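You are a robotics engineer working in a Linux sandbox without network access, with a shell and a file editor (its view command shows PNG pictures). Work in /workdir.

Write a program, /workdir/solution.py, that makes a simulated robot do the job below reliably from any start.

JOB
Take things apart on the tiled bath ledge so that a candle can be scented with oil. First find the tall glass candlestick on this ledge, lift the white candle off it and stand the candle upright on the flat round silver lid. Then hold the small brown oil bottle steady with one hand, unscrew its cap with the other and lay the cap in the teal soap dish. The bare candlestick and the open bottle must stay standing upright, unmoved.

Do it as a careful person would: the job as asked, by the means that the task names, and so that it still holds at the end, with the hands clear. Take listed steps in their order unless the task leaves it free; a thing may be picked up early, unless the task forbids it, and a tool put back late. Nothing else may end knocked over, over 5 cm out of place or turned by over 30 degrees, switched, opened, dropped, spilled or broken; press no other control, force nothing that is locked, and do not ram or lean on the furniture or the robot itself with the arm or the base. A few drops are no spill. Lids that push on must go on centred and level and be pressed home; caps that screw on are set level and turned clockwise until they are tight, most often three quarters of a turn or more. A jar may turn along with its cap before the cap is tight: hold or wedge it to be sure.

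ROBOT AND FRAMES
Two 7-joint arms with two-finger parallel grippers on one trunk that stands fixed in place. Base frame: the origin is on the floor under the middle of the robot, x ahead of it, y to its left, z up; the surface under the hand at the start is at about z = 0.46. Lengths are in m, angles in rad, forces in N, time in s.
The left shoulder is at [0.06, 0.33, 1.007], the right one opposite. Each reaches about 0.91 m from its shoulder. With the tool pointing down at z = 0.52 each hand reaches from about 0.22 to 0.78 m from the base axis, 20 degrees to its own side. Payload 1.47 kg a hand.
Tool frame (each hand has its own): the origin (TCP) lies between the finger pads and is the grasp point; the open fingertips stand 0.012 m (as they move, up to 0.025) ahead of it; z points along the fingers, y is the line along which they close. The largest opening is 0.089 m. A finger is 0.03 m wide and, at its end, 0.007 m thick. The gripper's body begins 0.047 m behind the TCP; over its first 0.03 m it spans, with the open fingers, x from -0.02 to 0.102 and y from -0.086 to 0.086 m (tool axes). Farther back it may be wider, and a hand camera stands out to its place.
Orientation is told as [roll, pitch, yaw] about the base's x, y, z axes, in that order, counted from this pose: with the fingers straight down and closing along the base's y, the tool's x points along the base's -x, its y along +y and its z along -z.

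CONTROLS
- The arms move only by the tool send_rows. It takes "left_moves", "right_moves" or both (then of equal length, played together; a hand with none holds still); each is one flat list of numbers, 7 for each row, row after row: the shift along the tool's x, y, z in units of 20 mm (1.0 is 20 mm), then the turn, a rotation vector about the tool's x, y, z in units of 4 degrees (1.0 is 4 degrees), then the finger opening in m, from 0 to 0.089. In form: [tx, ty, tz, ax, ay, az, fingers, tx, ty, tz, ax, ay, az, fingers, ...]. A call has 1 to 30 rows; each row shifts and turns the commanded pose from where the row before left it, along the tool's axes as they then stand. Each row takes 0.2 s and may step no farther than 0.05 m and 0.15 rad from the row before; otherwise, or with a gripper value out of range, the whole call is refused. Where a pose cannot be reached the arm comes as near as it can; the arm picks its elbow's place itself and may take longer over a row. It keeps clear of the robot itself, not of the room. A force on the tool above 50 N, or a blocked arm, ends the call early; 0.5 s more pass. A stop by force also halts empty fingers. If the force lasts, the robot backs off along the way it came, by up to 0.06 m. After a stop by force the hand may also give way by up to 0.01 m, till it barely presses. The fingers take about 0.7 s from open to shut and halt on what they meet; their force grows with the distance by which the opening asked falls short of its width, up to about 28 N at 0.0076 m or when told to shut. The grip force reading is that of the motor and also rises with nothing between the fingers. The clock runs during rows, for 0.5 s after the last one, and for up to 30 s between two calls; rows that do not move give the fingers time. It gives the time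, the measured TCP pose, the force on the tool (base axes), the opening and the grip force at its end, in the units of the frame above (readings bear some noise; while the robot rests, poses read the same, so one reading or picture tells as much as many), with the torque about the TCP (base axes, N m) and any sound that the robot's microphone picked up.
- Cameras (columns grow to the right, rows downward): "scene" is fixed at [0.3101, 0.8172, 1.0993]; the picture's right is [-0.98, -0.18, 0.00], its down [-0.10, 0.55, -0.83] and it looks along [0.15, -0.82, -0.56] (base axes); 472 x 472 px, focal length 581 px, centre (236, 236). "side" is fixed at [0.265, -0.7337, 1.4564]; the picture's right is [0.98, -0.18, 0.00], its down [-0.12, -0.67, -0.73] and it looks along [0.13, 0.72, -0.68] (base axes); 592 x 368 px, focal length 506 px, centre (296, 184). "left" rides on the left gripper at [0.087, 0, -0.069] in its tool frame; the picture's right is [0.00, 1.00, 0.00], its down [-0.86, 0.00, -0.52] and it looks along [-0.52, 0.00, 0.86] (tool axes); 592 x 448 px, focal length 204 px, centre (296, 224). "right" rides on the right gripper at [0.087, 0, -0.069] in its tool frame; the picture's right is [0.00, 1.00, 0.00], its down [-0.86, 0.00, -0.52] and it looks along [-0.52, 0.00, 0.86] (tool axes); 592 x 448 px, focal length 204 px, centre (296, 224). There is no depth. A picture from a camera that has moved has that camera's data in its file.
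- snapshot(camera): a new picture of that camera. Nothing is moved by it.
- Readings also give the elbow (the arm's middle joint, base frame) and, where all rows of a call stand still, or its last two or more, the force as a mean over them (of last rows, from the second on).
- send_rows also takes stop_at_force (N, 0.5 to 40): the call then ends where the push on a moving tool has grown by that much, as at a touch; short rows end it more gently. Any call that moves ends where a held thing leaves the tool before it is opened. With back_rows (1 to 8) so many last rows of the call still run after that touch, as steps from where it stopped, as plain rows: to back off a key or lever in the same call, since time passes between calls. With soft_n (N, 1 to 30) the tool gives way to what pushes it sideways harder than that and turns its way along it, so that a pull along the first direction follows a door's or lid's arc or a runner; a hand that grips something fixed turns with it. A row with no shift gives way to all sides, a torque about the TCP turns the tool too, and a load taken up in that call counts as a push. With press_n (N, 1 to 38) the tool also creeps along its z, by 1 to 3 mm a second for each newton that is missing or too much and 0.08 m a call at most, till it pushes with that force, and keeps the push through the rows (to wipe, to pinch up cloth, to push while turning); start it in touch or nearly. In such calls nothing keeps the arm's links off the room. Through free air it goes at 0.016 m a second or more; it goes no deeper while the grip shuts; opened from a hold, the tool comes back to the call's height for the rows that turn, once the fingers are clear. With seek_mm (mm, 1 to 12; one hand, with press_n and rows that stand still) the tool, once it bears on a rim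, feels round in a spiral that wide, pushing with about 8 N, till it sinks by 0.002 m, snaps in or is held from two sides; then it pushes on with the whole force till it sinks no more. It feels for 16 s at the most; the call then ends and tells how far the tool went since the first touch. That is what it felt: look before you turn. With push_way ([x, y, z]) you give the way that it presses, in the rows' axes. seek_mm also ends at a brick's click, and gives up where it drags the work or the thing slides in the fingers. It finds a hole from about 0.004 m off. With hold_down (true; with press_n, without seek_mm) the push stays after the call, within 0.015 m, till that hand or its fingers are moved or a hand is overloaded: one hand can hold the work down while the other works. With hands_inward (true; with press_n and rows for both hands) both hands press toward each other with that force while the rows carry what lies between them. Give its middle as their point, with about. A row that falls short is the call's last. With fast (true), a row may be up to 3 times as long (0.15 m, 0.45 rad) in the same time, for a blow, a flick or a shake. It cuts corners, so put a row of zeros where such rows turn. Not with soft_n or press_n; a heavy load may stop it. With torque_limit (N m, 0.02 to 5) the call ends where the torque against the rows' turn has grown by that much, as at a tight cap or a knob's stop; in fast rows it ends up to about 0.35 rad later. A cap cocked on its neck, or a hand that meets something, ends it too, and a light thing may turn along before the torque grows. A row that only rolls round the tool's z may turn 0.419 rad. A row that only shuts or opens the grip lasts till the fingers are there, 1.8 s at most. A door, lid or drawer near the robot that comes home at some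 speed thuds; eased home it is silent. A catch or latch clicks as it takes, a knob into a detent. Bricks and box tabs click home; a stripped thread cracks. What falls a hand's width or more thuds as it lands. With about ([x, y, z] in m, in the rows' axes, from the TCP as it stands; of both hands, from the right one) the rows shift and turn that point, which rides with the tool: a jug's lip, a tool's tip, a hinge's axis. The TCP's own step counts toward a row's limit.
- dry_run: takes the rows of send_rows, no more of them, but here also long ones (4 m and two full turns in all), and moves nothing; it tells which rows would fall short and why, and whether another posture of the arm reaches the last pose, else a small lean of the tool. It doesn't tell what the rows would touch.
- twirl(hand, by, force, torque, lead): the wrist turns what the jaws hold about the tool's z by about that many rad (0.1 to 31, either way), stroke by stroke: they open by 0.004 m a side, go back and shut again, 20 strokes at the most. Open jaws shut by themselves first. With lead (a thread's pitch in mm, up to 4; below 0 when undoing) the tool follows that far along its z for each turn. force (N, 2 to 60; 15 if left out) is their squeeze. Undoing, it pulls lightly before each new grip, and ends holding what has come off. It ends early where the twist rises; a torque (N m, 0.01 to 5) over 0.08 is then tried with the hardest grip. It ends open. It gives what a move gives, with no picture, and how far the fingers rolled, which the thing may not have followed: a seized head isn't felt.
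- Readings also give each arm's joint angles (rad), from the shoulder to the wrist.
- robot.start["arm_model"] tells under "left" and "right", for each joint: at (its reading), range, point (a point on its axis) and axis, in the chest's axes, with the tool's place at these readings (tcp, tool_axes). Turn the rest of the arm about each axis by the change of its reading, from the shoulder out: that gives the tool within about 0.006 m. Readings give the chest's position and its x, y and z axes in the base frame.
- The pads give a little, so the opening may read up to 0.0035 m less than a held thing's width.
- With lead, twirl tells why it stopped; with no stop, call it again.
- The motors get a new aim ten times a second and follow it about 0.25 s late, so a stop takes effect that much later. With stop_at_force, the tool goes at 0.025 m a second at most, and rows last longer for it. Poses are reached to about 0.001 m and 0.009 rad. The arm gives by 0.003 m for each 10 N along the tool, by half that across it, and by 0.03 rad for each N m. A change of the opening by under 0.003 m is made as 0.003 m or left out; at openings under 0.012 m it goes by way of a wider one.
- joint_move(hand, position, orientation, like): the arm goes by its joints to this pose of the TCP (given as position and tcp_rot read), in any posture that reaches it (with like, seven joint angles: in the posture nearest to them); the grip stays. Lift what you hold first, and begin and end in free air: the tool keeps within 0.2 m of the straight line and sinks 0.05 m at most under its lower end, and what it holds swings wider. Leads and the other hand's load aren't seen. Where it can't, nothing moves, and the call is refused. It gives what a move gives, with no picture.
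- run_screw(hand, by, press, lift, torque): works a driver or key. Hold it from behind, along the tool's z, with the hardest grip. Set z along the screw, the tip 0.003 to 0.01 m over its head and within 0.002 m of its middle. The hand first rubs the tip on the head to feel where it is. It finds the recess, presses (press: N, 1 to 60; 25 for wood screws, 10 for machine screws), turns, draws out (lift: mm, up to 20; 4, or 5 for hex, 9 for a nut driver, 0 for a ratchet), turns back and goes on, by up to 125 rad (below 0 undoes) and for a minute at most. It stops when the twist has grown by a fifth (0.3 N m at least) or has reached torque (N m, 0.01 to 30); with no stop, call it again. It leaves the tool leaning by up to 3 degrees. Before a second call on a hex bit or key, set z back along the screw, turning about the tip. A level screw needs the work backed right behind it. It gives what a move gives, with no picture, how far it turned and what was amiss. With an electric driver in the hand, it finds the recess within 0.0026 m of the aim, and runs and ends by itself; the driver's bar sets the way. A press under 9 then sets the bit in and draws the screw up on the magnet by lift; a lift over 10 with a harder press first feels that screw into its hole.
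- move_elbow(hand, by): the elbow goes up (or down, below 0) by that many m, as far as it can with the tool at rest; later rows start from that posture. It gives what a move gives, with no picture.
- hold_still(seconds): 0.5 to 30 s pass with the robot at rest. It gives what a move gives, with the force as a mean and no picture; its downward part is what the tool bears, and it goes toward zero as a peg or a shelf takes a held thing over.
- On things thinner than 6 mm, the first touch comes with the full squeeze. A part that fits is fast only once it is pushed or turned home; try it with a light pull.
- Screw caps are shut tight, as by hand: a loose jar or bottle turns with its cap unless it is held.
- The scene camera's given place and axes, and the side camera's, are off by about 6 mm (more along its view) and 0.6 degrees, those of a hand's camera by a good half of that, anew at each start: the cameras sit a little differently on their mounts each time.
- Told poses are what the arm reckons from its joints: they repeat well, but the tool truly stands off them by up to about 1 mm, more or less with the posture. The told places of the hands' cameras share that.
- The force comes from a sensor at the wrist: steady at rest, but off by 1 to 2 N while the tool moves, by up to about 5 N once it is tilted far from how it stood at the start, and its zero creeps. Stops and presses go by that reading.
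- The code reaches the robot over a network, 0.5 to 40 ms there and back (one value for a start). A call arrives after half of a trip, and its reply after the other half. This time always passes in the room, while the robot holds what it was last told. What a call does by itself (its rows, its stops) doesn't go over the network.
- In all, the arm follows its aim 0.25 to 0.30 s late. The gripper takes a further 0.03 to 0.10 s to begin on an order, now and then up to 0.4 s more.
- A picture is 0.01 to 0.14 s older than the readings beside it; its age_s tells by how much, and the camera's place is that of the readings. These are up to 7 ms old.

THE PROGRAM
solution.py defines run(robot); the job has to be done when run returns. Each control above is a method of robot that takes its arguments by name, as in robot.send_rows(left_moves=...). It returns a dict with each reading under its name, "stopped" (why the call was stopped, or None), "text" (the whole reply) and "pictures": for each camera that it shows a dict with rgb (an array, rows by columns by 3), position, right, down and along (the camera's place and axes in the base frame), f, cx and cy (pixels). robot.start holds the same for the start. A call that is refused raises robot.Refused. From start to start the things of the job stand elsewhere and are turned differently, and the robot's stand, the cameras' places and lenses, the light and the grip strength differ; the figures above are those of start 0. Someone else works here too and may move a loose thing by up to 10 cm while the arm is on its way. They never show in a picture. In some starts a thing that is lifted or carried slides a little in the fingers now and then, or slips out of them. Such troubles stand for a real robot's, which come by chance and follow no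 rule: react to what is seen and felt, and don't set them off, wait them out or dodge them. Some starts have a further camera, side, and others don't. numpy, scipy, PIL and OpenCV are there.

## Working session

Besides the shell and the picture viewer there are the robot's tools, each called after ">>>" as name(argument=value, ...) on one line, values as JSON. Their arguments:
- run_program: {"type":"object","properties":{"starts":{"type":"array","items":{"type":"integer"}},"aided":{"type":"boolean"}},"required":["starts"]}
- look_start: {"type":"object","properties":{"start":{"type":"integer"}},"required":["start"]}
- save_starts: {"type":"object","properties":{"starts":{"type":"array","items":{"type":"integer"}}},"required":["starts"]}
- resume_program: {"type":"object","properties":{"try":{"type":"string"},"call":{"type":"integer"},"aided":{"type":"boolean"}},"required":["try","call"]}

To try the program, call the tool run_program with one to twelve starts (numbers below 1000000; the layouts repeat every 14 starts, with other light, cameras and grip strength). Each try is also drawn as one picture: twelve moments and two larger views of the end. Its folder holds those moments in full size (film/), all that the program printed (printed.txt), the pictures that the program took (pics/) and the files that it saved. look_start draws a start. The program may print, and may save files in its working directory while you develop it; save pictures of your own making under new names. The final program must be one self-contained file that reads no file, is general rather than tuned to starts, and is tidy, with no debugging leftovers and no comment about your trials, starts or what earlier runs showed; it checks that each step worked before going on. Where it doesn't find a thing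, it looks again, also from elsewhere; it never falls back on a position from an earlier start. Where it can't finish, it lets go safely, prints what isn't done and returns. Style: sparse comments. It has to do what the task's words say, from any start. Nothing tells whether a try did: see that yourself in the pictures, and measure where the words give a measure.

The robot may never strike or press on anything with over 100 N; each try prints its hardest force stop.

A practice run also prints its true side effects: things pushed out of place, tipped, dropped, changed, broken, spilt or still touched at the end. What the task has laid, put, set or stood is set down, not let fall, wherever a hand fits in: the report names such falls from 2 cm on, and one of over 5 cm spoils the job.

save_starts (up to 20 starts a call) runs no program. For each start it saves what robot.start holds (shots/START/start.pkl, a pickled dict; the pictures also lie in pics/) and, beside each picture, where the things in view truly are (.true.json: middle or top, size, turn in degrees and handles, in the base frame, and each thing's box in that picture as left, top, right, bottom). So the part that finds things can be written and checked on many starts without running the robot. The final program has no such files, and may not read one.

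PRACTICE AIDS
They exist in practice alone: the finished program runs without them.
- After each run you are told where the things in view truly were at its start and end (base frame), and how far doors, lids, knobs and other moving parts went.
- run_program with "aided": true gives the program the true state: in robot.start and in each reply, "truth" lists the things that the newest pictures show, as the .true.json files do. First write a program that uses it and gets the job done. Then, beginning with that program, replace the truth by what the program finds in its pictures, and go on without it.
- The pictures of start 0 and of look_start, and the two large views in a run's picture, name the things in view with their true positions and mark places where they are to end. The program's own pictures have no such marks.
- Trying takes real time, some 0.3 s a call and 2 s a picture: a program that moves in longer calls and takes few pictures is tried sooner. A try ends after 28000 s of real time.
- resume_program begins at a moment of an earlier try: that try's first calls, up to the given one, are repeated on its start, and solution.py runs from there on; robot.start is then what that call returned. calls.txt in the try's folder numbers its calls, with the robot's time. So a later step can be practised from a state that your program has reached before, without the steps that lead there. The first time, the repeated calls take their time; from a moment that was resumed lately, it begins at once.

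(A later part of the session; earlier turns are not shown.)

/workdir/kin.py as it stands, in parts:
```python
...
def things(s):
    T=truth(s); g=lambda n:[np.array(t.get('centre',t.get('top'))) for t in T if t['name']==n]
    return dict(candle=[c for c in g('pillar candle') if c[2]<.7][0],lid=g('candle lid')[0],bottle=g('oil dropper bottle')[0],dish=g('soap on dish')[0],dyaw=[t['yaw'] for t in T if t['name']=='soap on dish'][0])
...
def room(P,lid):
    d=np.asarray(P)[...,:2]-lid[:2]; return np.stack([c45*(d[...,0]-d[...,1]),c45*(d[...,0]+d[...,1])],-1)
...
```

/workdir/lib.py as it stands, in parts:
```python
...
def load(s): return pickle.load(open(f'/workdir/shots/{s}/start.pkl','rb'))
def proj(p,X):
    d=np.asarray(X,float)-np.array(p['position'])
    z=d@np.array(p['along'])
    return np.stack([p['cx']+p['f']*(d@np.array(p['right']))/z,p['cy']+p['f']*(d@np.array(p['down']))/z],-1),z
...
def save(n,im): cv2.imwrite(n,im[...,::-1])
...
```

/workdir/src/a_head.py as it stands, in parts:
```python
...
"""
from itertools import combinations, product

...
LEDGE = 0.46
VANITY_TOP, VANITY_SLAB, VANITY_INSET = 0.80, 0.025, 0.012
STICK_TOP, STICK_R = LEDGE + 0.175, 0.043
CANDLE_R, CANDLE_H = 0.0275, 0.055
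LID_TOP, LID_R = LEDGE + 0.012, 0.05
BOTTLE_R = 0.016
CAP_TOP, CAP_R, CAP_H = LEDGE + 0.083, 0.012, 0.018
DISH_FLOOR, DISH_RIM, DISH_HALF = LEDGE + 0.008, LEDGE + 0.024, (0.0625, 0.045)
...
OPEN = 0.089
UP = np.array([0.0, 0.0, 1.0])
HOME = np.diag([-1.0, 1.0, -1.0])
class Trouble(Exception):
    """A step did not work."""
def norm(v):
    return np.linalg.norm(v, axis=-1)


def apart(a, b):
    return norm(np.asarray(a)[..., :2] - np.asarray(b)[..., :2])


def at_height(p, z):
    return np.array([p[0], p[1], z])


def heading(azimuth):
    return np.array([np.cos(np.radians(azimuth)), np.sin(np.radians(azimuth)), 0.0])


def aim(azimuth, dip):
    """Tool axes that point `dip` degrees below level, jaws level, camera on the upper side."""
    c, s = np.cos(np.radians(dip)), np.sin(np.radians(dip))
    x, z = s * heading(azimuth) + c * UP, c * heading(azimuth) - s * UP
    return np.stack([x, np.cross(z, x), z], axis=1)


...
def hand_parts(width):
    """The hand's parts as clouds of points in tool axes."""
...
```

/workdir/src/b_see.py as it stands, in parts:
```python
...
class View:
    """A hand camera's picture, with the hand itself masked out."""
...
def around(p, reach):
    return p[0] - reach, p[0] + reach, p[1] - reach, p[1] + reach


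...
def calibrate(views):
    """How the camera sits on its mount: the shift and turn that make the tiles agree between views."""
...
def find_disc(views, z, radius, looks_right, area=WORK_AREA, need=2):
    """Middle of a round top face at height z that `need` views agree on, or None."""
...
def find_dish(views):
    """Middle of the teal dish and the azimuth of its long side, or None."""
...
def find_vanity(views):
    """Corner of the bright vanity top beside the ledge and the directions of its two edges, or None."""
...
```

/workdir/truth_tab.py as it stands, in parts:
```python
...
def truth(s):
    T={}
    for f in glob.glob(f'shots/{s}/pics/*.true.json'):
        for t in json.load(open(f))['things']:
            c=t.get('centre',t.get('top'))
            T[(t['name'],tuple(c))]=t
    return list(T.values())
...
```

```bash
cd /workdir; cat kin.py; cat lib.py; cat dev/base.py; cat dev/p3.py; cat dev/p4.py; cat t_see.py
```

```text
from lib import *
from truth_tab import truth
def aim(az,dip):
    az,dip=np.radians([az,dip])
    z=np.array([np.cos(az)*np.cos(dip),np.sin(az)*np.cos(dip),-np.sin(dip)])
    x=np.array([np.cos(az)*np.sin(dip),np.sin(az)*np.sin(dip),np.cos(dip)])
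    return np.stack([x,np.cross(z,x),z],1)
def rod(a,t):
    K=np.array([[0,-a[2],a[1]],[a[2],0,-a[0]],[-a[1],a[0],0]])
    return np.eye(3)+np.sin(t)*K+(1-np.cos(t))*K@K
class Arm:
    def __init__(s,st,h):
        m=st['arm_model'][h]; c=np.array(st['chest position'])
        s.q0=np.array(m['at']); s.ax=np.array(m['axis']); s.ax/=np.linalg.norm(s.ax,axis=1)[:,None]
        s.pt=np.array(m['point'])+c; s.tcp=np.array(m['tcp'])+c; s.R=np.array(m['tool_axes']).T; s.lim=np.array(m['range'])
    def fk(s,q):
        R=np.eye(3);t=np.zeros(3);A=[];P=[]
        for i in range(7):
            A.append(R@s.ax[i]);P.append(R@s.pt[i]+t)
            Ri=rod(s.ax[i],q[i]-s.q0[i]); t=t+R@(s.pt[i]-Ri@s.pt[i]); R=R@Ri
        return R@s.tcp+t,R@s.R,np.array(A),np.array(P)
    def ik(s,p,R,q,n=60):
        q=np.array(q,float)
        for _ in range(n):
            p1,R1,A,P=s.fk(q)
            e=np.r_[p-p1,.3*Rot.from_matrix(R@R1.T).as_rotvec()]
            if np.linalg.norm(e)<2e-4: return q
            J=np.vstack([np.cross(A,p1-P).T,.3*A.T])
            dq=J.T@np.linalg.solve(J@J.T+2e-4*np.eye(6),e)
            q=np.clip(q+dq*min(1,.4/np.abs(dq).max()),s.lim[:,0]+.03,s.lim[:,1]-.03)
        return None
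def reach(sh,p,R):
    d=p-.247*R[:,2]-sh; a=d@R[:,2]; return np.hypot(a,np.sqrt(max(d@d-a*a,0))-.076)
def things(s):
    T=truth(s); g=lambda n:[np.array(t.get('centre',t.get('top'))) for t in T if t['name']==n]
    return dict(candle=[c for c in g('pillar candle') if c[2]<.7][0],lid=g('candle lid')[0],bottle=g('oil dropper bottle')[0],dish=g('soap on dish')[0],dyaw=[t['yaw'] for t in T if t['name']=='soap on dish'][0])
c45=np.sqrt(.5)
def room(P,lid):
    d=np.asarray(P)[...,:2]-lid[:2]; return np.stack([c45*(d[...,0]-d[...,1]),c45*(d[...,0]+d[...,1])],-1)
def vanity(P,lid):
    r=room(P,lid); d=np.stack([.106-r[...,0],r[...,1]+.305,P[...,2]-.8],-1)
    return np.linalg.norm(np.maximum(d,0),axis=-1)+np.minimum(d.max(-1),0)
def box(x0,x1,y0,y1,z0,z1,st=.01):
    g=lambda a,b:np.linspace(a,b,max(2,int(np.ceil((b-a)/st))+1))
    return np.stack(np.meshgrid(g(x0,x1),g(y0,y1),g(z0,z1)),-1).reshape(-1,3)
def hand(w):
    tip=np.interp(w,[0,.034,.07,.089],[.025,.025,.019,.012]); k=np.interp(w,[0,.034,.07,.089],[.055,.069,.082,.087]); kz=np.interp(w,[0,.034,.07,.089],[-.044,-.048,-.06,-.07])
    f=np.vstack([box(-.016,.016,w/2,w/2+.015,tip-.055,tip),box(-.008,.008,w/2+.01,k,kz-.01,kz+.012),box(-.008,.008,w/2+.01,(k+w/2+.02)/2,kz,kz+.025)])
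    return np.vstack([f,f*[1,-1,1],box(-.022,.03,-.052,.052,-.09,-.047),box(-.035,.037,-.048,.048,-.155,-.09),box(-.056,-.033,-.018,.018,-.12,-.083),box(.076,.108,-.014,.014,-.102,-.066),box(.03,.08,-.008,.008,-.125,-.085),box(-.04,.04,-.04,.053,-.29,-.155,.02)])
import numpy as np, cv2, pickle, json, glob
from scipy.spatial.transform import Rotation as Rot
def load(s): return pickle.load(open(f'/workdir/shots/{s}/start.pkl','rb'))
def proj(p,X):
    d=np.asarray(X,float)-np.array(p['position'])
    z=d@np.array(p['along'])
    return np.stack([p['cx']+p['f']*(d@np.array(p['right']))/z,p['cy']+p['f']*(d@np.array(p['down']))/z],-1),z
def ray(p,u,v):
    return np.array(p['along'])+(u-p['cx'])/p['f']*np.array(p['right'])+(v-p['cy'])/p['f']*np.array(p['down'])
def onz(p,u,v,z):
    r=ray(p,u,v); o=np.array(p['position']); return o+r*(z-o[2])/r[2]
def ortho(p,z,x0,x1,y0,y1,res):
    xs=np.arange(x1,x0,-res); ys=np.arange(y1,y0,-res)
    X=np.stack(np.meshgrid(xs,ys,indexing='ij')+(np.full((len(xs),len(ys)),z),),-1)
    uv,d=proj(p,X); uv[d<=0]=-100
    return cv2.remap(p['rgb'],(uv[...,0]-.5).astype('f4'),(uv[...,1]-.5).astype('f4'),cv2.INTER_CUBIC)
def grid(im,x1,y1,res,step=.1):
    im=im.copy()
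    for x in np.arange(-1,2,step):
        r=int(round((x1-x)/res))
        if 0<=r<im.shape[0]: cv2.line(im,(0,r),(im.shape[1],r),(0,0,255),1); cv2.putText(im,f'{x:.1f}',(2,r-2),0,.4,(255,255,0))
    for y in np.arange(-1,2,step):
        c=int(round((y1-y)/res))
        if 0<=c<im.shape[1]: cv2.line(im,(c,0),(c,im.shape[0]),(0,0,255),1); cv2.putText(im,f'{y:.1f}',(c+2,12),0,.4,(255,255,0))
    return im
def save(n,im): cv2.imwrite(n,im[...,::-1])
R0=np.diag([-1.,1.,-1.])
def rotof(rpy): return Rot.from_euler('xyz',rpy).as_matrix()@R0
def rpyof(R): return Rot.from_matrix(R@R0).as_euler('xyz')
import numpy as np, pickle
from scipy.spatial.transform import Rotation as Rot
R0=np.diag([-1.,1.,-1.])
def rotof(rpy): return Rot.from_euler('xyz',rpy).as_matrix()@R0
def rpyof(R): return Rot.from_matrix(R@R0).as_euler('xyz')
def aim(az,dip):
    "tool z at azimuth az, dip below level; camera on the upper/far side"
    az,dip=np.radians([az,dip])
    z=np.array([np.cos(az)*np.cos(dip),np.sin(az)*np.cos(dip),-np.sin(dip)])
    x=np.array([np.cos(az)*np.sin(dip),np.sin(az)*np.sin(dip),np.cos(dip)])
    return np.stack([x,np.cross(z,x),z],1)
class B:
    def __init__(s,robot):
        s.r=robot; s.last=dict(robot.start); s.log=[]; s.w={h:s.last[h+'_gripper_width'] for h in('left','right')}
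    def up(s,o):
        s.last.update(o); return o
    def pose(s,h): return np.array(s.last[h+'_position']),rotof(s.last[h+'_tcp_rot'])
    def rows(s,h,p,R,w,step=.04,turn=.12):
        p0,Ra=s.pose(h); p=np.array(p,float)
        rv=Rot.from_matrix(Ra.T@R).as_rotvec()
        n=int(max(1,np.ceil(np.linalg.norm(p-p0)/step),np.ceil(np.linalg.norm(rv)/turn)))
        out=[]
        for i in range(n):
            Ri=Ra@Rot.from_rotvec(rv*i/n).as_matrix()
            out.append(list(Ri.T@(p-p0)/n/.02)+list(np.degrees(rv)/n/4)+[w])
        return out
    def go(s,h,p,R=None,w=None,step=.04,turn=.12,**k):
        if R is None: R=s.pose(h)[1]
        if w is not None: s.w[h]=w
        rows=s.rows(h,p,R,min(s.w[h],.089),step,turn)
        for i in range(0,len(rows),30):
            o=s.up(s.r.send_rows(**{h+'_moves':[float(x) for r in rows[i:i+30] for x in r]},**k))
            if o['stopped']: print('STOP',o['stopped']); break
        print(h,'go',np.round(p,3),'->',o[h+'_position'],'q',o[h+'_joint angles'],'F',o[h+'_force'],'w',o[h+'_gripper_width'])
        return o
    def grip(s,h,w):
        s.w[h]=w
        o=s.up(s.r.send_rows(**{h+'_moves':[0,0,0,0,0,0,w]}))
        print(h,'grip',w,o[h+'_gripper_width'],o[h+'_finger_force'],'F',o[h+'_force'],o[h+'_moment'])
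        return o
    def snap(s,cam,tag=''):
        o=s.r.snapshot(camera=cam)
        d={k:v for k,v in s.last.items() if k not in('pictures','arm_model','text')}
        d['pic']=o['pictures'][cam]; d['cam']=cam; d['tag']=tag; d['truth']=o.get('truth')
        s.log.append(d); pickle.dump(s.log,open('log.pkl','wb'))
        return o
def truths(b,acc={}):
    for t in b.last.get('truth') or []:
        c=np.array(t.get('centre',t.get('top',[0,0,9])))
        if c[2]<.7: acc[t['name']]=c
    return acc
def jm(b,h,p,R,like=None):
    k={} if like is None else dict(like=[float(x) for x in like])
    o=b.up(b.r.joint_move(hand=h,position=[float(x) for x in p],orientation=[float(x) for x in rpyof(R)],**k))
    print(h,'jm',np.round(p,3),'->',o[h+'_position'],'q',o[h+'_joint angles'],o['stopped'],o['clock']); return o
def run(robot):
    b=B(robot)
    p,R=b.pose('right'); b.go('right',[p[0],p[1],1.0]); b.go('right',[.52,-.40,1.05])
    jm(b,'right',[.60,-.42,1.03],aim(-30,-10),[-.1,0.1,0.2,2.5,-2.5,1.3,2.8])
    p,R=b.pose('left'); b.go('left',[p[0],p[1],.9])
    S=[([.56,.20,.86],-135,90),([.60,.02,1.0],-100,70),([.44,.24,1.0],-15,50),([.47,.03,.94],5,55),([.62,.12,.84],-40,90)]
    for i,(p,a,d) in enumerate(S):
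        if i: b.go('left',p,aim(a,d))
        else: jm(b,'left',p,aim(a,d),[.25,0.3,0,2.0,0,.85,-2.1])
        b.up(robot.hold_still(seconds=.5)); b.snap('left','v')
def st(b,tag):
    o=b.last; print(tag,'L',o['left_position'],round(o['left_tcp_rot'][2],2),o['left_force'],o['left_moment'],o['left_gripper_width'],'R',o['right_force'],o['right_moment'][2],o['stopped'])
def rows(b,L,**k): return b.up(b.r.send_rows(left_moves=[float(x) for r in L for x in r],**k))
def run(robot):
    b=B(robot); T=truths(b); t=T['oil dropper bottle']
    p,R=b.pose('right'); b.go('right',[p[0],p[1],1.0])
    p,R=b.pose('left'); b.go('left',[p[0],p[1],.9])
    jm(b,'left',[.52,.34,.82],aim(90,90),[0,0.2,0,2.1,0,.8,1.5])
    Rh=aim(25,18); ph=np.array([t[0],t[1],.494])-.008*Rh[:,2]
    jm(b,'right',[.55,-.03,1.0],aim(25,-10),[.45,.2,.1,2.2,-2.85,.9,2.85])
    b.go('right',ph-.06*Rh[:,2]+[0,0,.25],Rh,w=.06)
    b.go('right',ph-.06*Rh[:,2],Rh)
    b.go('right',ph,Rh,step=.015)
    b.grip('right',0)
    R=aim(0,90)
    b.go('left',[t[0],t[1],.70],R,w=.036)
    b.go('left',[t[0],t[1],.553],R,step=.015)
    for k in range(8):
        rows(b,[[0,0,0,0,0,0,0]]); st(b,'shut')
        for j in range(2):
            rows(b,[[0,0,0,0,0,-2.5,0]]*3); st(b,' turn')
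        rows(b,[[0,0,-.1,0,0,0,0]]+[[0,0,0,0,0,0,0]]*2); st(b,' pull')
        if b.last['left_force'][2]>-1.5 and k>0: b.snap('right','off'); break
        rows(b,[[0,0,.1,0,0,0,0]]); rows(b,[[0,0,0,0,0,0,.034]])
        b.snap('right','k')
        rows(b,[[0,0,0,0,0,5,.034]]*3)
import sys,time,pickle,glob,re
import kin
exec(open('src/a_head.py').read()+open('src/b_see.py').read())
for f in sys.argv[1:]:
    s=int(re.search(r'start(\d+)',f).group(1))%14; t=kin.things(s); lid=t['lid']
    L=[d for d in pickle.load(open(f+'/log.pkl','rb')) if d['cam']=='left'][:5]
    V=[View(d['pic'],d['left_gripper_width'],np.zeros(6)) for d in L]
    t0=time.time(); m=calibrate(V); t1=time.time()
    e=lambda a,b:None if a is None else np.round((a-b)[:2]*1e3,1).tolist()
    c=find_disc(V,STICK_TOP+CANDLE_H,CANDLE_R,looks_like_candle); l=find_disc(V,LID_TOP,LID_R,looks_like_lid); b=find_disc(V,CAP_TOP,CAP_R,looks_like_cap); t2=time.time()
    d=find_dish(V); v=find_vanity(V); t3=time.time()
    print(f,np.round(m[:3]*1e3,1),np.round(np.degrees(m[3:]),2),'candle',e(c,t['candle']),'lid',e(l,lid),'cap',e(b,t['bottle']),'dish',d and (e(d[0],t['dish']),round((d[1]-t['dyaw']+90)%180-90)),'van',v and (kin.room(v[0],lid).round(3).tolist(),round(np.degrees(np.arctan2(v[1][0,1],v[1][0,0])),1)),'t %.1f %.1f %.1f'%(t1-t0,t2-t1,t3-t2))
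```

View /workdir/start0/pics/000_scene.png

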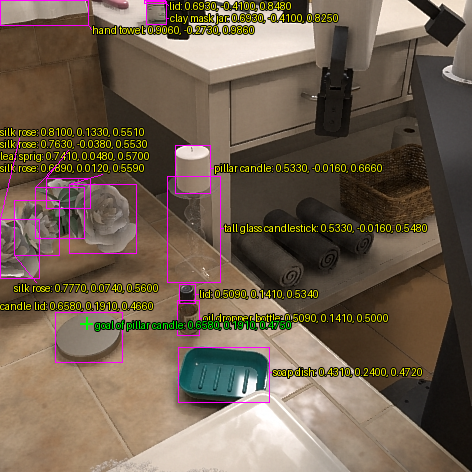

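```bash
cd /workdir; cat truth_tab.py; cat e3.py; python3 - <<'E'
import kin,numpy as np
from lib import *
for s in range(14):
    t=kin.things(s); st=load(s)
    print(s,{k:np.round(v,3).tolist() for k,v in t.items()},np.round(st['left_position'],2),np.round(st['right_position'],2),list(st['pictures']))
E
ls runs/008_start2 runs/008_start2/film; nproc
```

```text
import json,glob,pickle,sys,numpy as np
def truth(s):
    T={}
    for f in glob.glob(f'shots/{s}/pics/*.true.json'):
        for t in json.load(open(f))['things']:
            c=t.get('centre',t.get('top'))
            T[(t['name'],tuple(c))]=t
    return list(T.values())
if __name__=='__main__':
  for s in map(int,sys.argv[1:]):
    st=pickle.load(open(f'shots/{s}/start.pkl','rb'))
    print('==',s,list(st['pictures']),st['left_position'],st['left_tcp_rot'],st['right_position'],st['right_tcp_rot'],st['chest position'], st['pictures']['scene']['position'],st['pictures']['scene']['rgb'].shape,st['pictures']['left']['rgb'].shape,st['pictures']['left']['f'])
    for t in sorted(truth(s),key=lambda t:t['name']):
        if t['name'] in('pillar candle','candle lid','oil dropper bottle','tall glass candlestick','soap dish','lid'):
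            print('   ',t['name'],t['centre'],t['size'],t['yaw'],t['foot_top_z'])
    print('    others',sorted(set(t['name'] for t in truth(s))))
from kin import *
from cal import View
def fake(p,R):
    A=R@np.array([[0,1,0],[-.8558,0,-.5173],[-.5173,0,.8558]]).T
    return View(dict(rgb=np.zeros((448,592,3)),f=203.9,cx=296,cy=224,position=np.array(p)+R@[.0866,0,-.0697],right=A[:,0],down=A[:,1],along=A[:,2]))
a=np.linspace(0,6.28,12);C=np.stack([np.cos(a),np.sin(a),0*a],1)
G={k:[] for k in('candle','side','front','lid','cap','dish')}
for s in range(14):
    t=things(s);lid=t['lid'];w=lambda x,y,z:np.array([lid[0]+c45*(x+y),lid[1]+c45*(y-x),z])
    for n,P in(('candle',t['candle']+[0,0,.024]+.06*C),('lid',lid+.09*C),('cap',t['bottle']+[0,0,.04]+.07*C),('dish',t['dish']+.1*C),('side',np.array([w(.11+d,-.305,.8) for d in(0,.05,.15)])),('front',np.array([w(.11,-.305-d,.8) for d in(0,.05,.12)]))): G[n].append(P)
G={k:np.array(v) for k,v in G.items()}
def cov(p,az,d):
    v=fake(p,aim(az,d)); return {k:round(float(v.seen(v.px(P)).all(1).mean()),2) for k,P in G.items()},v.o.round(2)
for z,keys in((1.0,('candle','side','front')),(.86,('lid','cap','dish'))):
  for az in(-160,-130,-100,-70,-40,-10,30,70):
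    best=[]
    for x in np.arange(.4,.66,.04):
        for y in np.arange(-.04,.34,.04):
            for d in range(40,95,10):
                c,o=cov([x,y,z],az,d); best.append((round(sum(c[k] for k in keys)+.1*sum(c.values()),2),round(x,2),round(y,2),d,list(c.values()),o.tolist()))
    print(z,az,*max(best))
A=Arm(load(0),'right')
for p in([.55,-.32,1.05],[.62,-.32,1.05],[.62,-.3,1.0]):
  for az in(-5,-20):
    q=A.ik(np.array(p),aim(az,-10),[0,0,0.1,2.2,-2.8,1.1,2.8]);print(p,az,q if q is None else (q.round(2),A.fk(q)[3][3:5].round(2).tolist()))
0 {'candle': [0.533, -0.016, 0.666], 'lid': [0.658, 0.191, 0.466], 'bottle': [0.509, 0.141, 0.5], 'dish': [0.431, 0.24, 0.47], 'dyaw': -177.0} [0.31 0.23 0.88] [ 0.54 -0.04  0.89] ['scene', 'right', 'left', 'side']
1 {'candle': [0.604, -0.116, 0.666], 'lid': [0.693, 0.156, 0.466], 'bottle': [0.544, 0.106, 0.5], 'dish': [0.722, 0.362, 0.47], 'dyaw': -100.0} [0.36 0.29 0.82] [ 0.53 -0.09  0.9 ] ['scene', 'right', 'left', 'side']
2 {'candle': [0.648, -0.153, 0.666], 'lid': [0.693, 0.156, 0.466], 'bottle': [0.544, 0.106, 0.5], 'dish': [0.571, 0.255, 0.47], 'dyaw': -146.0} [0.33 0.22 0.84] [ 0.59 -0.13  0.87] ['scene', 'right', 'left', 'side']
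3 {'candle': [0.518, -0.035, 0.666], 'lid': [0.693, 0.156, 0.466], 'bottle': [0.544, 0.106, 0.5], 'dish': [0.636, 0.291, 0.47], 'dyaw': 152.0} [0.38 0.27 0.84] [ 0.54 -0.07  0.88] ['scene', 'right', 'left', 'side']
4 {'candle': [0.661, -0.155, 0.666], 'lid': [0.693, 0.156, 0.466], 'bottle': [0.544, 0.106, 0.5], 'dish': [0.527, 0.236, 0.47], 'dyaw': 131.0} [0.57 0.3  0.9 ] [ 0.62 -0.21  0.89] ['scene', 'right', 'left', 'side']
5 {'candle': [0.619, 0.048, 0.666], 'lid': [0.693, 0.156, 0.466], 'bottle': [0.544, 0.106, 0.5], 'dish': [0.473, 0.222, 0.47], 'dyaw': -133.0} [0.34 0.2  0.89] [ 0.61 -0.16  0.85] ['scene', 'right', 'left', 'side']
6 {'candle': [0.69, -0.198, 0.666], 'lid': [0.728, 0.12, 0.466], 'bottle': [0.58, 0.071, 0.5], 'dish': [0.727, 0.373, 0.47], 'dyaw': -1.0} [0.57 0.29 0.88] [ 0.57 -0.69  0.86] ['scene', 'right', 'left', 'side']
7 {'candle': [0.597, -0.068, 0.666], 'lid': [0.693, 0.156, 0.466], 'bottle': [0.544, 0.106, 0.5], 'dish': [0.694, 0.419, 0.47], 'dyaw': 138.0} [0.35 0.3  0.82] [ 0.49 -0.13  0.87] ['scene', 'right', 'left', 'side']
8 {'candle': [0.702, -0.041, 0.666], 'lid': [0.693, 0.227, 0.466], 'bottle': [0.544, 0.177, 0.5], 'dish': [0.53, 0.306, 0.47], 'dyaw': 60.0} [0.52 0.39 0.91] [ 0.61 -0.62  0.85] ['scene', 'right', 'left', 'side']
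9 {'candle': [0.737, -0.076, 0.666], 'lid': [0.728, 0.191, 0.466], 'bottle': [0.58, 0.142, 0.5], 'dish': [0.505, 0.231, 0.47], 'dyaw': -27.0} [0.36 0.3  0.88] [ 0.61 -0.14  0.9 ] ['scene', 'right', 'left', 'side']
10 {'candle': [0.515, -0.029, 0.666], 'lid': [0.658, 0.191, 0.466], 'bottle': [0.509, 0.142, 0.5], 'dish': [0.662, 0.355, 0.47], 'dyaw': -48.0} [0.37 0.28 0.83] [ 0.53 -0.07  0.88] ['scene', 'right', 'left', 'side']
11 {'candle': [0.555, -0.054, 0.666], 'lid': [0.728, 0.12, 0.466], 'bottle': [0.58, 0.071, 0.5], 'dish': [0.726, 0.372, 0.47], 'dyaw': -46.0} [0.4  0.3  0.87] [ 0.56 -0.14  0.82] ['scene', 'right', 'left', 'side']
12 {'candle': [0.701, -0.133, 0.666], 'lid': [0.764, 0.156, 0.466], 'bottle': [0.615, 0.106, 0.5], 'dish': [0.6, 0.252, 0.47], 'dyaw': -59.0} [0.58 0.28 0.87] [ 0.57 -0.68  0.9 ] ['scene', 'right', 'left', 'side']
13 {'candle': [0.515, -0.008, 0.666], 'lid': [0.658, 0.191, 0.466], 'bottle': [0.509, 0.142, 0.5], 'dish': [0.522, 0.27, 0.47], 'dyaw': 167.0} [0.55 0.36 0.89] [ 0.59 -0.11  0.85] ['scene', 'right', 'left', 'side']
runs/008_start2:
calls.txt
film
film.png
log.pkl
pics
printed.txt
solution.py

runs/008_start2/film:
00_0s.png
01_0s.png
02_13s.png
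03_13s.png
04_18s.png
05_18s.png
06_24s.png
07_24s.png
08_30s.png
09_30s.png
10_31s.png
11_31s.png
2
```

```bash
cd /workdir; python3 - <<'E'
from lib import *
import kin
from truth_tab import truth
for s in (1,7):
    t=kin.things(s)
    for x in sorted(truth(s),key=lambda t:t['name']):
        c=np.array(x.get('centre',x.get('top')))
        if c[2]>.45 and np.hypot(*(c[:2]-t['lid'][:2]))<.8 and s==7: print(x['name'],c,'room',kin.room(c,t['lid']).round(3),x.get('size'),x.get('foot_top_z'))
print([ (load(s)['left_tcp_rot'],load(s)['right_tcp_rot'],load(s)['left_joint angles'][6]) for s in range(14)])
st=load(0); print(st['arm_model']['left']['point'], st['arm_model']['left']['range'])
ims=[]
for s in (0,3,10,13):
    p=load(s)['pictures']['scene']; t=kin.things(s)
    uv,_=proj(p,[*t['candle'][:2],.57]); u,v=uv.astype(int)
    im=np.pad(p['rgb'],((100,100),(100,100),(0,0)))[v+100-85:v+100+85,u+100-50:u+100+50]
    ims.append(cv2.resize(im,None,fx=3,fy=3,interpolation=cv2.INTER_CUBIC))
save('o.png',np.hstack(ims))
E
head -c 1500 runs/008_start2/calls.txt; ls runs/008_start2/pics
```

```text
candle lid [0.693 0.156 0.466] room [0. 0.] [0.1, 0.1, 0.012] [0.46, 0.472]
clay mask jar [ 0.728 -0.445  0.825] room [ 0.45 -0.4 ] [0.064, 0.064, 0.049] [0.8, 0.849]
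first table drawer [ 0.51  -0.485  0.682] room [ 0.324 -0.583] None None
leaf sprig [0.776 0.013 0.57 ] room [ 0.16  -0.042] [0.065, 0.072, 0.154] [0.493, 0.647]
lid [0.544 0.106 0.534] room [-0.07  -0.141] [0.024, 0.024, 0.018] [0.525, 0.543]
lid [ 0.728 -0.445  0.848] room [ 0.45 -0.4 ] [0.072, 0.072, 0.01] [0.843, 0.853]
oil dropper bottle [0.544 0.106 0.5  ] room [-0.07  -0.141] [0.032, 0.032, 0.08] [0.46, 0.54]
pillar candle [ 0.597 -0.068  0.666] room [ 0.091 -0.226] [0.055, 0.055, 0.062] [0.635, 0.697]
silk rose [ 0.724 -0.023  0.559] room [ 0.148 -0.105] [0.083, 0.116, 0.132] [0.493, 0.624]
silk rose [ 0.798 -0.073  0.553] room [ 0.236 -0.088] [0.109, 0.113, 0.12] [0.493, 0.613]
soap on dish [0.694 0.419 0.47 ] room [-0.185  0.187] [0.091, 0.056] None
tall glass candlestick [ 0.597 -0.068  0.548] room [ 0.091 -0.226] [0.086, 0.086, 0.175] [0.46, 0.635]
[([-0.002, -0.002, -0.002], [0.0, 0.0, 0.0], -2.553), ([0.0, 0.0, 0.002], [0.0, 0.0, 0.0], -2.656), ([0.0, 0.0, 0.002], [0.002, 0.0, 0.0], -2.545), ([0.0, -0.002, 0.0], [0.0, 0.0, 0.0], -2.368), ([0.0, 0.0, 0.0], [0.0, 0.001, 0.002], -2.976), ([0.0, -0.002, 0.0], [0.0, 0.0, 0.002], -2.529), ([0.002, 0.002, -0.002], [0.0, 0.0, 0.0], -2.878), ([0.0, -0.002, -0.002], [0.0, 0.0, 0.002], -2.649), ([0.0, 0.0, 0.002], [0.0, 0.0, 0.0], -2.55), ([0.005, -0.005, 0.0], [0.0, 0.0, 0.0], -2.337), ([0.0, 0.0, 0.002], [0.0, 0.0, 0.0], -2.639), ([0.002, -0.002, 0.0], [0.0, -0.001, 0.002], -2.505), ([0.0, 0.0, 0.0], [0.0, -0.002, -0.002], -2.843), ([-0.002, -0.002, 0.002], [0.0, -0.002, 0.0], 3.009)]
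[[0.06, 0.33, 0.0], [0.06, 0.33, 0.0], [-0.0722, 0.449, 0.2328], [-0.0303, 0.4378, 0.2624], [0.2496, 0.2771, 0.1239], [0.2496, 0.2771, 0.1239], [0.313, 0.2348, 0.0271]] [[-3.05433, 3.05433], [-2.02458, 2.05949], [-3.05433, 3.05433], [-0.05236, 3.15905], [-3.05433, 3.05433], [-1.65806, 3.10669], [-3.05433, 3.05433]]
1 1.4 s send_rows
2 4.7 s send_rows
3 12.7 s joint_move
4 13.6 s send_rows
5 15.3 s joint_move
6 16.4 s hold_still
7 16.4 s snapshot
8 18.1 s send_rows
9 19.2 s hold_still
10 19.2 s snapshot
11 23.1 s send_rows
12 24.2 s hold_still
13 24.2 s snapshot
14 26.8 s send_rows
15 27.8 s hold_still
16 27.8 s snapshot
17 30.4 s send_rows
18 31.4 s hold_still
19 31.4 s snapshot
000_left.json
000_left.png
000_right.json
000_right.png
000_scene.json
000_scene.png
000_side.json
000_side.png
008_left.json
008_left.png
012_left.json
012_left.png
016_left.json
016_left.png
019_left.json
019_left.png
023_left.json
023_left.png
```

View /workdir/o.png

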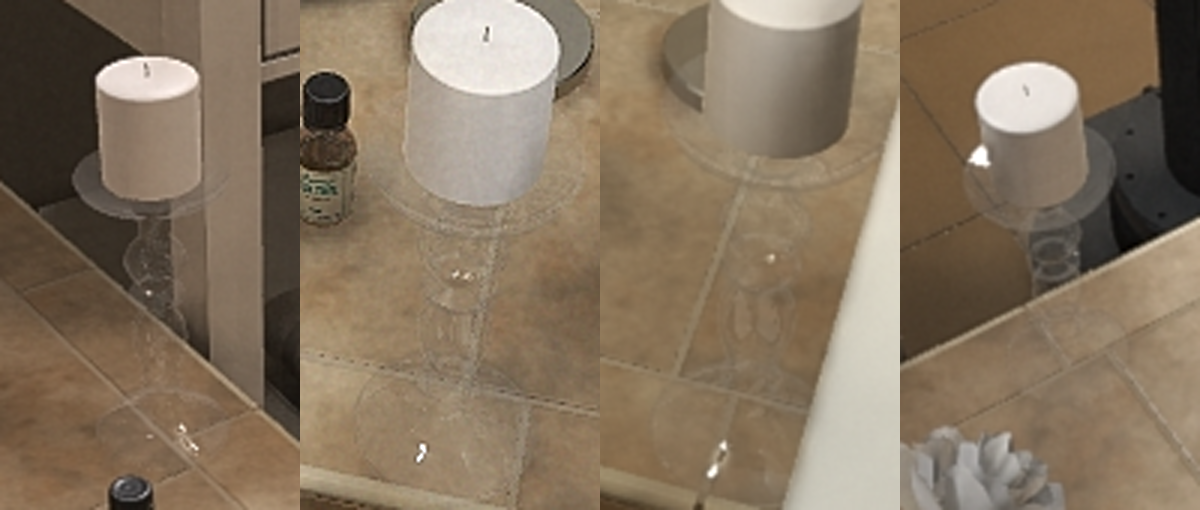

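```bash
cd /workdir; cat > src/c_move.py <<'E'


# ---------------------------------------------------------------- moving

class Pose(NamedTuple):
    position: np.ndarray
    azimuth: float
    dip: float

    @property
    def axes(self):
        return aim(self.azimuth, self.dip)

    def moved(self, by):
        return self._replace(position=self.position + by)

    def back(self, distance):
        return self.moved(-distance * self.axes[:, 2])

    def lifted(self, z):
        return self._replace(position=at_height(self.position, max(z, self.position[2])))


def pose(x, y, z, azimuth, dip):
    return Pose(np.array([x, y, z]), azimuth, dip)


def along(poses, stride, turn=6.5):
    """Evenly spaced poses on the straight lines from the first of `poses` through the others."""
    for a, b in zip(poses, poses[1:]):
        swing = np.hypot(b.azimuth - a.azimuth, b.dip - a.dip)
        n = int(np.ceil(max(norm(b.position - a.position) / stride, swing / turn, 1)))
        for share in np.arange(1, n + 1) / n:
            yield Pose(*(p + share * (q - p) for p, q in zip(a, b)))


class Arm:
    def __init__(self, robot, side):
        self.robot, self.side = robot, side
        self.shoulder = np.add(robot.start["chest position"], robot.start["arm_model"][side]["point"][1])
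        self.opening = OPEN
        self.read(robot.start)
        self.pose = Pose(self.position, np.degrees(robot.start[side + "_tcp_rot"][2]) - 180, 90)

    def read(self, reply):
        self.position = np.array(reply[self.side + "_position"])
        self.axes = Rotation.from_euler("xyz", reply[self.side + "_tcp_rot"]).as_matrix() @ HOME
        self.width = reply[self.side + "_gripper_width"]
        self.force = np.array(reply[self.side + "_force"])
        self.stopped = reply["stopped"]

    def send(self, rows, **options):
        self.read(self.robot.send_rows(**{self.side + "_moves": [float(v) for v in np.ravel(rows)]}, **options))

    def rows(self, poses):
        position, axes, rows = self.position, self.axes, []
        for p in poses:
            turn = Rotation.from_matrix(axes.T @ p.axes).as_rotvec(degrees=True)
            rows.append([*axes.T @ (p.position - position) / 0.02, *turn / 4, self.opening])
            position, axes = p.position, p.axes
        return rows

    def spare_reach(self, p):
        """How much farther the elbow could stretch with the tool at pose p."""
        wrist = p.back(0.247).position - self.shoulder
        lengthwise = wrist @ p.axes[:, 2]
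        return 0.649 - np.hypot(lengthwise, norm(wrist - lengthwise * p.axes[:, 2]) - 0.076)

    def can_follow(self, *poses):
        rows = self.rows(along([self.pose, *poses], 0.25, 40))
        try:
            reply = self.robot.dry_run(**{self.side + "_moves": [float(v) for v in np.ravel(rows)]})
        except self.robot.Refused:
            return False
        return "fall short" not in reply["text"]

    def glide(self, poses, stride, **options):
        """Follows the poses until a stop, and tells whether the last one was reached."""
        route = list(along([self.pose, *poses], stride))
        for first in range(0, len(route), 30):
            part = route[first:first + 30]
            self.send(self.rows(part), **options)
            miss, self.pose = min(((norm(p.position - self.position) + 0.1 * norm(p.axes - self.axes).max(), p)
                                   for p in part + [self.pose]), key=lambda m: m[0])
            if self.stopped or miss > 0.006 or self.pose is not part[-1] and norm(self.position - part[-1].position) > 0.005:
                self.pose = self.pose._replace(position=self.position)
                return False
        self.pose = route[-1]
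        return True

    def move(self, *poses, stride=0.04, **options):
        if not self.glide(poses, stride, **options):
            raise Trouble(f"the {self.side} hand did not get where it should: {self.stopped or 'out of reach'}")

    def swing(self, p, posture):
        angles = Rotation.from_matrix(p.axes @ HOME).as_euler("xyz")
        self.read(self.robot.joint_move(hand=self.side, position=p.position.tolist(),
                                        orientation=angles.tolist(), like=posture))
        if self.stopped or norm(self.position - p.position) > 0.01:
            raise Trouble(f"the {self.side} arm did not get into its working posture")
        self.pose = p

    def grip(self, opening):
        self.opening = opening
        self.send([0, 0, 0, 0, 0, 0, opening])
        return self.width

    def rest(self):
        self.read(self.robot.hold_still(seconds=0.5))

    def look(self, mount):
        self.rest()
        return View(self.robot.snapshot(camera=self.side)["pictures"][self.side], self.width, mount)
E
cat > src/d_job.py <<'E'


# ---------------------------------------------------------------- the job

SURVEY = [pose(0.56, 0.20, 0.86, -135, 90), pose(0.60, 0.02, 1.00, -100, 70), pose(0.44, 0.24, 1.00, -15, 50),
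          pose(0.47, 0.03, 0.94, 5, 55), pose(0.62, 0.12, 0.84, -40, 90)]
LEFT_POSTURE = [0.25, 0.3, 0.0, 2.0, 0.0, 0.85, -2.1]
RIGHT_POSTURE = [0.45, 0.2, 0.1, 2.2, -2.85, 0.9, 2.85]
TRAVEL = 0.78
CANDLE_GRIP, CANDLE_OPENING = 0.040, 0.076
BOTTLE_GRIP, BOTTLE_OPENING = 0.034, 0.060
CAP_OPENING, STROKE = 0.036, 60
PROFILES = {
    "stick": [(STICK_R, LEDGE, LEDGE + 0.025), (0.024, LEDGE, STICK_TOP), (STICK_R, STICK_TOP - 0.025, STICK_TOP)],
    "bottle": [(BOTTLE_R, LEDGE, CAP_TOP)],
    "lid": [(LID_R, LEDGE, LID_TOP)],
    "dish": [(0.06, LEDGE, DISH_RIM)]}


def box_gap(*outside):
    d = np.stack(np.broadcast_arrays(*outside), -1)
    return norm(np.maximum(d, 0)) + np.minimum(d.max(-1), 0)


class Job:
    def __init__(self, robot):
        self.left, self.right = Arm(robot, "left"), Arm(robot, "right")
        self.mount = np.zeros(6)
        self.stick = self.candle = self.lid = self.bottle = self.dish = self.vanity = None

    def clearance(self, poses, opening, near=()):
        """Least gap between a hand at these poses and the things around, bar those it is to come `near`."""
        cloud = np.concatenate(hand_parts(opening))
        points = np.concatenate([p.position + cloud @ p.axes.T for p in poses])
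        z = points[:, 2]
        corner, edges = self.vanity
        side, front = -edges @ (points - corner).T
        gaps = [box_gap(side, front, z - VANITY_TOP, VANITY_TOP - VANITY_SLAB - z),
                box_gap(side + VANITY_INSET, front + VANITY_INSET, z - VANITY_TOP)]
        profiles = dict(PROFILES, candle=[(CANDLE_R, self.candle[2] - CANDLE_H, self.candle[2] + 0.007)])
        for name, profile in profiles.items():
            if name not in near:
                distance = apart(points, getattr(self, name))
                gaps += [box_gap(distance - radius, low - z, z - high) for radius, low, high in profile]
        return min(gap.min() for gap in gaps)

    def look(self):
        return self.left.look(self.mount)

    def survey(self):
        self.right.move(self.right.pose.lifted(1.0), pose(0.52, -0.40, 1.05, -180, 90))
        self.left.move(self.left.pose.lifted(0.9))
        self.left.swing(SURVEY[0], LEFT_POSTURE)
        views = [self.look()]
        for p in SURVEY[1:]:
            self.left.move(p)
            views.append(self.look())
        self.mount = calibrate(views)
        self.candle = self.stick = find_disc(views, STICK_TOP + CANDLE_H, CANDLE_R, looks_like_candle)
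        self.lid = find_disc(views, LID_TOP, LID_R, looks_like_lid)
        self.bottle = find_disc(views, CAP_TOP, CAP_R, looks_like_cap)
        self.dish, self.dish_azimuth = find_dish(views)
        self.vanity = find_vanity(views)

    def spot(self, name, reach=0.13):
        """Looks for a round thing near where it stood, and tells how far it is from there."""
        radius, looks_right = {"candle": (CANDLE_R, looks_like_candle), "lid": (LID_R, looks_like_lid),
                               "bottle": (CAP_R, looks_like_cap)}[name]
        before = getattr(self, name)
        found = find_disc([self.look()], before[2], radius, looks_right, around(before, reach + radius), need=1)
        print("spot", name, before, found)
        if found is None:
            raise Trouble(f"lost the {name}")
        setattr(self, name, found)
        if name == "candle" and found[2] > STICK_TOP:
            self.stick = found
        return apart(found, before)

    def travel(self, p, stride=0.04):
        self.left.move(self.left.pose.lifted(TRAVEL), p.lifted(TRAVEL), p, stride=stride)

    def rate(self, arm, poses, opening, near):
        spare = min(arm.spare_reach(p) for p in poses)
        if spare < 0.009:
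            return -1.0
        gap = self.clearance(poses, opening, near)
        return min(gap, 0.025) + 0.2 * min(gap, 0.06) + 0.25 * min(spare, 0.04)

    def candle_grasp(self, azimuth, dip):
        return Pose(self.candle + UP * (CANDLE_GRIP - CANDLE_H), azimuth, dip)

    def candle_drop(self, dip):
        options = [Pose(self.lid + UP * CANDLE_GRIP, azimuth, dip) for azimuth in range(-70, 31, 5)]
        return max(((self.rate(self.left, [p, p.back(0.08), p.moved(0.04 * UP)], CANDLE_OPENING, ("lid", "candle"))
                     - 0.00005 * abs(p.azimuth + 20), p) for p in options), key=lambda o: o[0])

    def plan_candle(self):
        options = []
        for dip in range(30, 66, 5):
            at_lid = self.candle_drop(dip)[0]
            for azimuth in range(-110, 21, 5):
                p = self.candle_grasp(azimuth, dip)
                at_stick = self.rate(self.left, [p, p.back(0.05), p.moved(0.02 * UP)], CANDLE_OPENING, ("candle", "stick"))
                options.append((min(at_stick, at_lid) + 0.1 * (at_stick + at_lid)
                                - 0.0001 * abs(dip - 48) - 0.00002 * abs(azimuth + 40), p))
        for score, p in sorted(options, key=lambda o: -o[0])[:12]:
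            if score > 0 and self.left.can_follow(p.back(0.1).lifted(TRAVEL), p.back(0.1), p, p.moved(0.02 * UP)):
                print("candle plan", score, p)
                return p
        raise Trouble("no way to reach the candle")

    def take_candle(self):
        left = self.left
        for _ in range(4):
            _, azimuth, dip = self.plan_candle()
            left.opening = CANDLE_OPENING
            self.travel(self.candle_grasp(azimuth, dip).back(0.11))
            if self.spot("candle") > 0.012:
                continue
            left.move(self.candle_grasp(azimuth, dip).back(0.06), stride=0.02)
            if self.spot("candle") > 0.012:
                left.move(left.pose.back(0.05))
                continue
            left.move(self.candle_grasp(azimuth, dip), stride=0.012)
            self.look()
            print("candle width", left.grip(0))
            self.look()
            left.move(left.pose.moved(0.02 * UP), stride=0.01)
            self.look()
            left.move(left.pose.back(0.06), stride=0.02)
            self.look()
            return
        raise Trouble("the candle kept moving")

    def set_candle(self):
        left = self.left
        for _ in range(4):
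            _, p = self.candle_drop(left.pose.dip)
            self.travel(p.moved(0.10 * UP - 0.08 * heading(p.azimuth)), stride=0.03)
            if self.spot("lid") > 0.012:
                continue
            left.move(left.pose.moved(-0.06 * UP), stride=0.02)
            if self.spot("lid") > 0.012:
                continue
            p = p._replace(position=self.lid + UP * CANDLE_GRIP)
            left.move(p.moved(0.025 * UP), stride=0.02)
            self.look()
            left.glide([p.moved(0.008 * UP)], 0.004, stop_at_force=4)
            if not left.stopped:
                left.glide([p.moved(-0.02 * UP)], 0.001, stop_at_force=3)
            print("touch", left.stopped, left.position - p.position, left.force)
            left.grip(CANDLE_OPENING)
            left.move(left.pose.back(0.09), stride=0.015)
            self.candle = self.lid + UP * CANDLE_H
            self.spot("candle")
            return
        raise Trouble("the lid kept moving")

    def bottle_grasp(self, azimuth):
        return Pose(at_height(self.bottle, LEDGE + BOTTLE_GRIP), azimuth, 18).back(0.008)

    def hold_bottle(self):
        left, right = self.left, self.right
        self.travel(pose(0.52, 0.34, 0.82, -20, 90))
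        right.move(pose(0.52, -0.15, 1.0, -180, 90))
        right.swing(pose(0.55, -0.03, 1.0, 25, -10), RIGHT_POSTURE)
        right.opening = BOTTLE_OPENING
        for _ in range(4):
            left.move(Pose(at_height(self.bottle, 0.74) + 0.15 * heading(100), 0, 90))
            self.spot("bottle")
            options = []
            for azimuth in range(-10, 61, 5):
                p = self.bottle_grasp(azimuth)
                path = [p] + [p.back(0.07).moved(h * UP) for h in np.arange(0, 0.2, 0.03)]
                options.append((self.rate(right, path, BOTTLE_OPENING, ("bottle",)) - 0.0002 * abs(azimuth - 25), p))
            for score, p in sorted(options, key=lambda o: -o[0]):
                if score > 0 and right.can_follow(p.back(0.07).lifted(0.76), p.back(0.07), p):
                    break
            else:
                raise Trouble("no way to reach the bottle")
            print("bottle plan", score, p)
            right.move(p.back(0.07).lifted(0.76), p.back(0.07), stride=0.03)
            left.move(Pose(at_height(self.bottle, 0.66) + 0.05 * heading(100), 50, 90))
            if self.spot("bottle") > 0.012:
                left.move(Pose(at_height(self.bottle, 0.74) + 0.15 * heading(100), 0, 90))
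                right.move(right.pose.lifted(0.76))
                continue
            right.move(self.bottle_grasp(p.azimuth), stride=0.012)
            self.spot("bottle")
            print("bottle width", right.grip(0))
            self.spot("bottle")
            return
        raise Trouble("the bottle kept moving")

    def cap_grasp(self, azimuth, dip):
        lean = np.radians(dip - 90)
        return Pose(self.bottle + UP * (0.016 * abs(np.sin(lean)) - 0.003), azimuth, dip).back(0.013)

    def open_bottle(self):
        left = self.left
        options = []
        for dip, first in product(range(90, 116, 5), range(-40, 81, 10)):
            sweep = [self.cap_grasp(first + turn, dip) for turn in range(0, STROKE + 1, 15)]
            options.append((self.rate(left, sweep + [sweep[0].back(0.05), sweep[-1].back(0.05)], CAP_OPENING, ("bottle",))
                            - 0.0005 * (dip - 90) - 0.00003 * abs(first - 10), first, dip))
        left.opening = CAP_OPENING
        for score, first, dip in sorted(options, reverse=True)[:20]:
            p = self.cap_grasp(first, dip)
            if score > 0 and left.can_follow(p.back(0.1), p, self.cap_grasp(first + STROKE, dip)):
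                break
        else:
            raise Trouble("no way to reach the cap")
        print("cap plan", score, first, dip)
        left.move(p.back(0.1), p.back(0.045), stride=0.02)
        self.spot("bottle", 0.02)
        left.move(self.cap_grasp(first, dip), stride=0.01, stop_at_force=8)
        self.look()
        for stroke in range(16):
            rise = UP * 0.0005 * min(stroke, 6)
            arc = [self.cap_grasp(first + turn, dip).moved(rise) for turn in range(0, STROKE + 1, 6)]
            left.move(*[p for p in arc[::-1] if p.azimuth <= left.pose.azimuth + 1])
            print("cap width", left.grip(0), left.force)
            left.move(*arc[1:])
            before = left.force
            left.move(left.pose.moved(0.002 * UP))
            left.rest()
            print("pull", before, left.force, left.width)
            if stroke and left.force[2] > -1.2:
                left.move(left.pose.moved(0.003 * UP))
                left.rest()
                print("pull more", left.force)
                if left.force[2] > -2:
                    left.move(left.pose.moved(0.03 * UP), stride=0.008, stop_at_force=5)
                    self.look()
                    return
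            left.move(arc[-1])
            left.grip(CAP_OPENING)
        raise Trouble("the cap did not come off")

    def free_bottle(self):
        right = self.right
        right.grip(BOTTLE_OPENING)
        right.move(right.pose.back(0.07), stride=0.015)

    def lay_cap(self):
        left = self.left
        self.free_bottle()
        hang = CAP_H + 0.010
        for _ in range(4):
            options = []
            for dip, azimuth in product((90, 80, 70, 60), range(-40, 141, 15)):
                p = Pose(self.dish + UP * hang, azimuth, dip)
                options.append((self.rate(left, [p, p.moved(0.05 * UP), p.moved(0.1 * UP)], CAP_OPENING, ("dish",))
                                - 0.0004 * (90 - dip) - 0.00002 * abs(azimuth - left.pose.azimuth), p))
            for score, p in sorted(options, key=lambda o: -o[0])[:20]:
                if score > 0 and left.can_follow(left.pose.lifted(0.62), p.lifted(0.62), p):
                    break
            else:
                raise Trouble("no way to reach the dish")
            print("dish plan", score, p)
            left.move(left.pose.lifted(0.62), p.lifted(0.62), stride=0.025)
            found = find_dish([self.look()])
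            print("dish", self.dish, found)
            if found is not None:
                shift, self.dish = apart(found[0], self.dish), found[0]
                if shift > 0.012:
                    continue
            p = p._replace(position=self.dish + UP * hang)
            left.move(p.moved(0.04 * UP), stride=0.02)
            print("dish", find_dish([self.look()]))
            left.glide([p.moved(0.012 * UP)], 0.004, stop_at_force=4)
            if not left.stopped:
                left.glide([p.moved(-0.015 * UP)], 0.001, stop_at_force=3)
            print("touch", left.stopped, left.position - p.position, left.force)
            left.grip(CAP_OPENING)
            left.move(left.pose.moved(0.1 * UP), stride=0.02)
            self.look()
            return
        raise Trouble("the dish kept moving")

    def clear_hands(self):
        self.left.move(self.left.pose.lifted(TRAVEL), pose(0.50, 0.36, 0.84, -20, 90))
        self.right.move(self.right.pose.lifted(0.80))
        self.look()


def run(robot):
    job = Job(robot)
    try:
        job.survey()
        job.take_candle()
        job.set_candle()
        job.hold_bottle()
        job.open_bottle()
        job.lay_cap()
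        job.clear_hands()
    except (Trouble, robot.Refused) as trouble:
        print("Not done:", trouble)
E
sed -i 's/^from itertools import combinations, product/from itertools import combinations, product\nfrom typing import NamedTuple/' src/a_head.py
cat > dev/proxy.py <<'E'


import pickle as _pk
_run = run
class _Proxy:
    def __init__(s, r):
        s.r, s.start, s.Refused, s.log = r, r.start, r.Refused, [("start", {}, {k: v for k, v in r.start.items() if k != "pictures"})]
    def __getattr__(s, name):
        def call(**k):
            try:
                o = getattr(s.r, name)(**k)
            except s.Refused as e:
                s.log.append((name, k, {"refused": str(e)})); raise
            s.log.append((name, k, dict(o)))
            return o
        return call
def run(robot):
    np.set_printoptions(precision=4, suppress=True)
    p = _Proxy(robot)
    try:
        _run(p)
    finally:
        _pk.dump(p.log, open("log.pkl", "wb"))
E
cat > mk.sh <<'E'
#!/bin/sh
cd /workdir; cat src/*.py > solution.py
[ "$1" = final ] || cat dev/proxy.py >> solution.py
python3 -m pyflakes solution.py 2>/dev/null; python3 -c "import ast;ast.parse(open('solution.py').read())"
E
chmod +x mk.sh; ./mk.sh; python3 -c "import scipy;print(scipy.__version__)"
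```

```text
1.16.1
```

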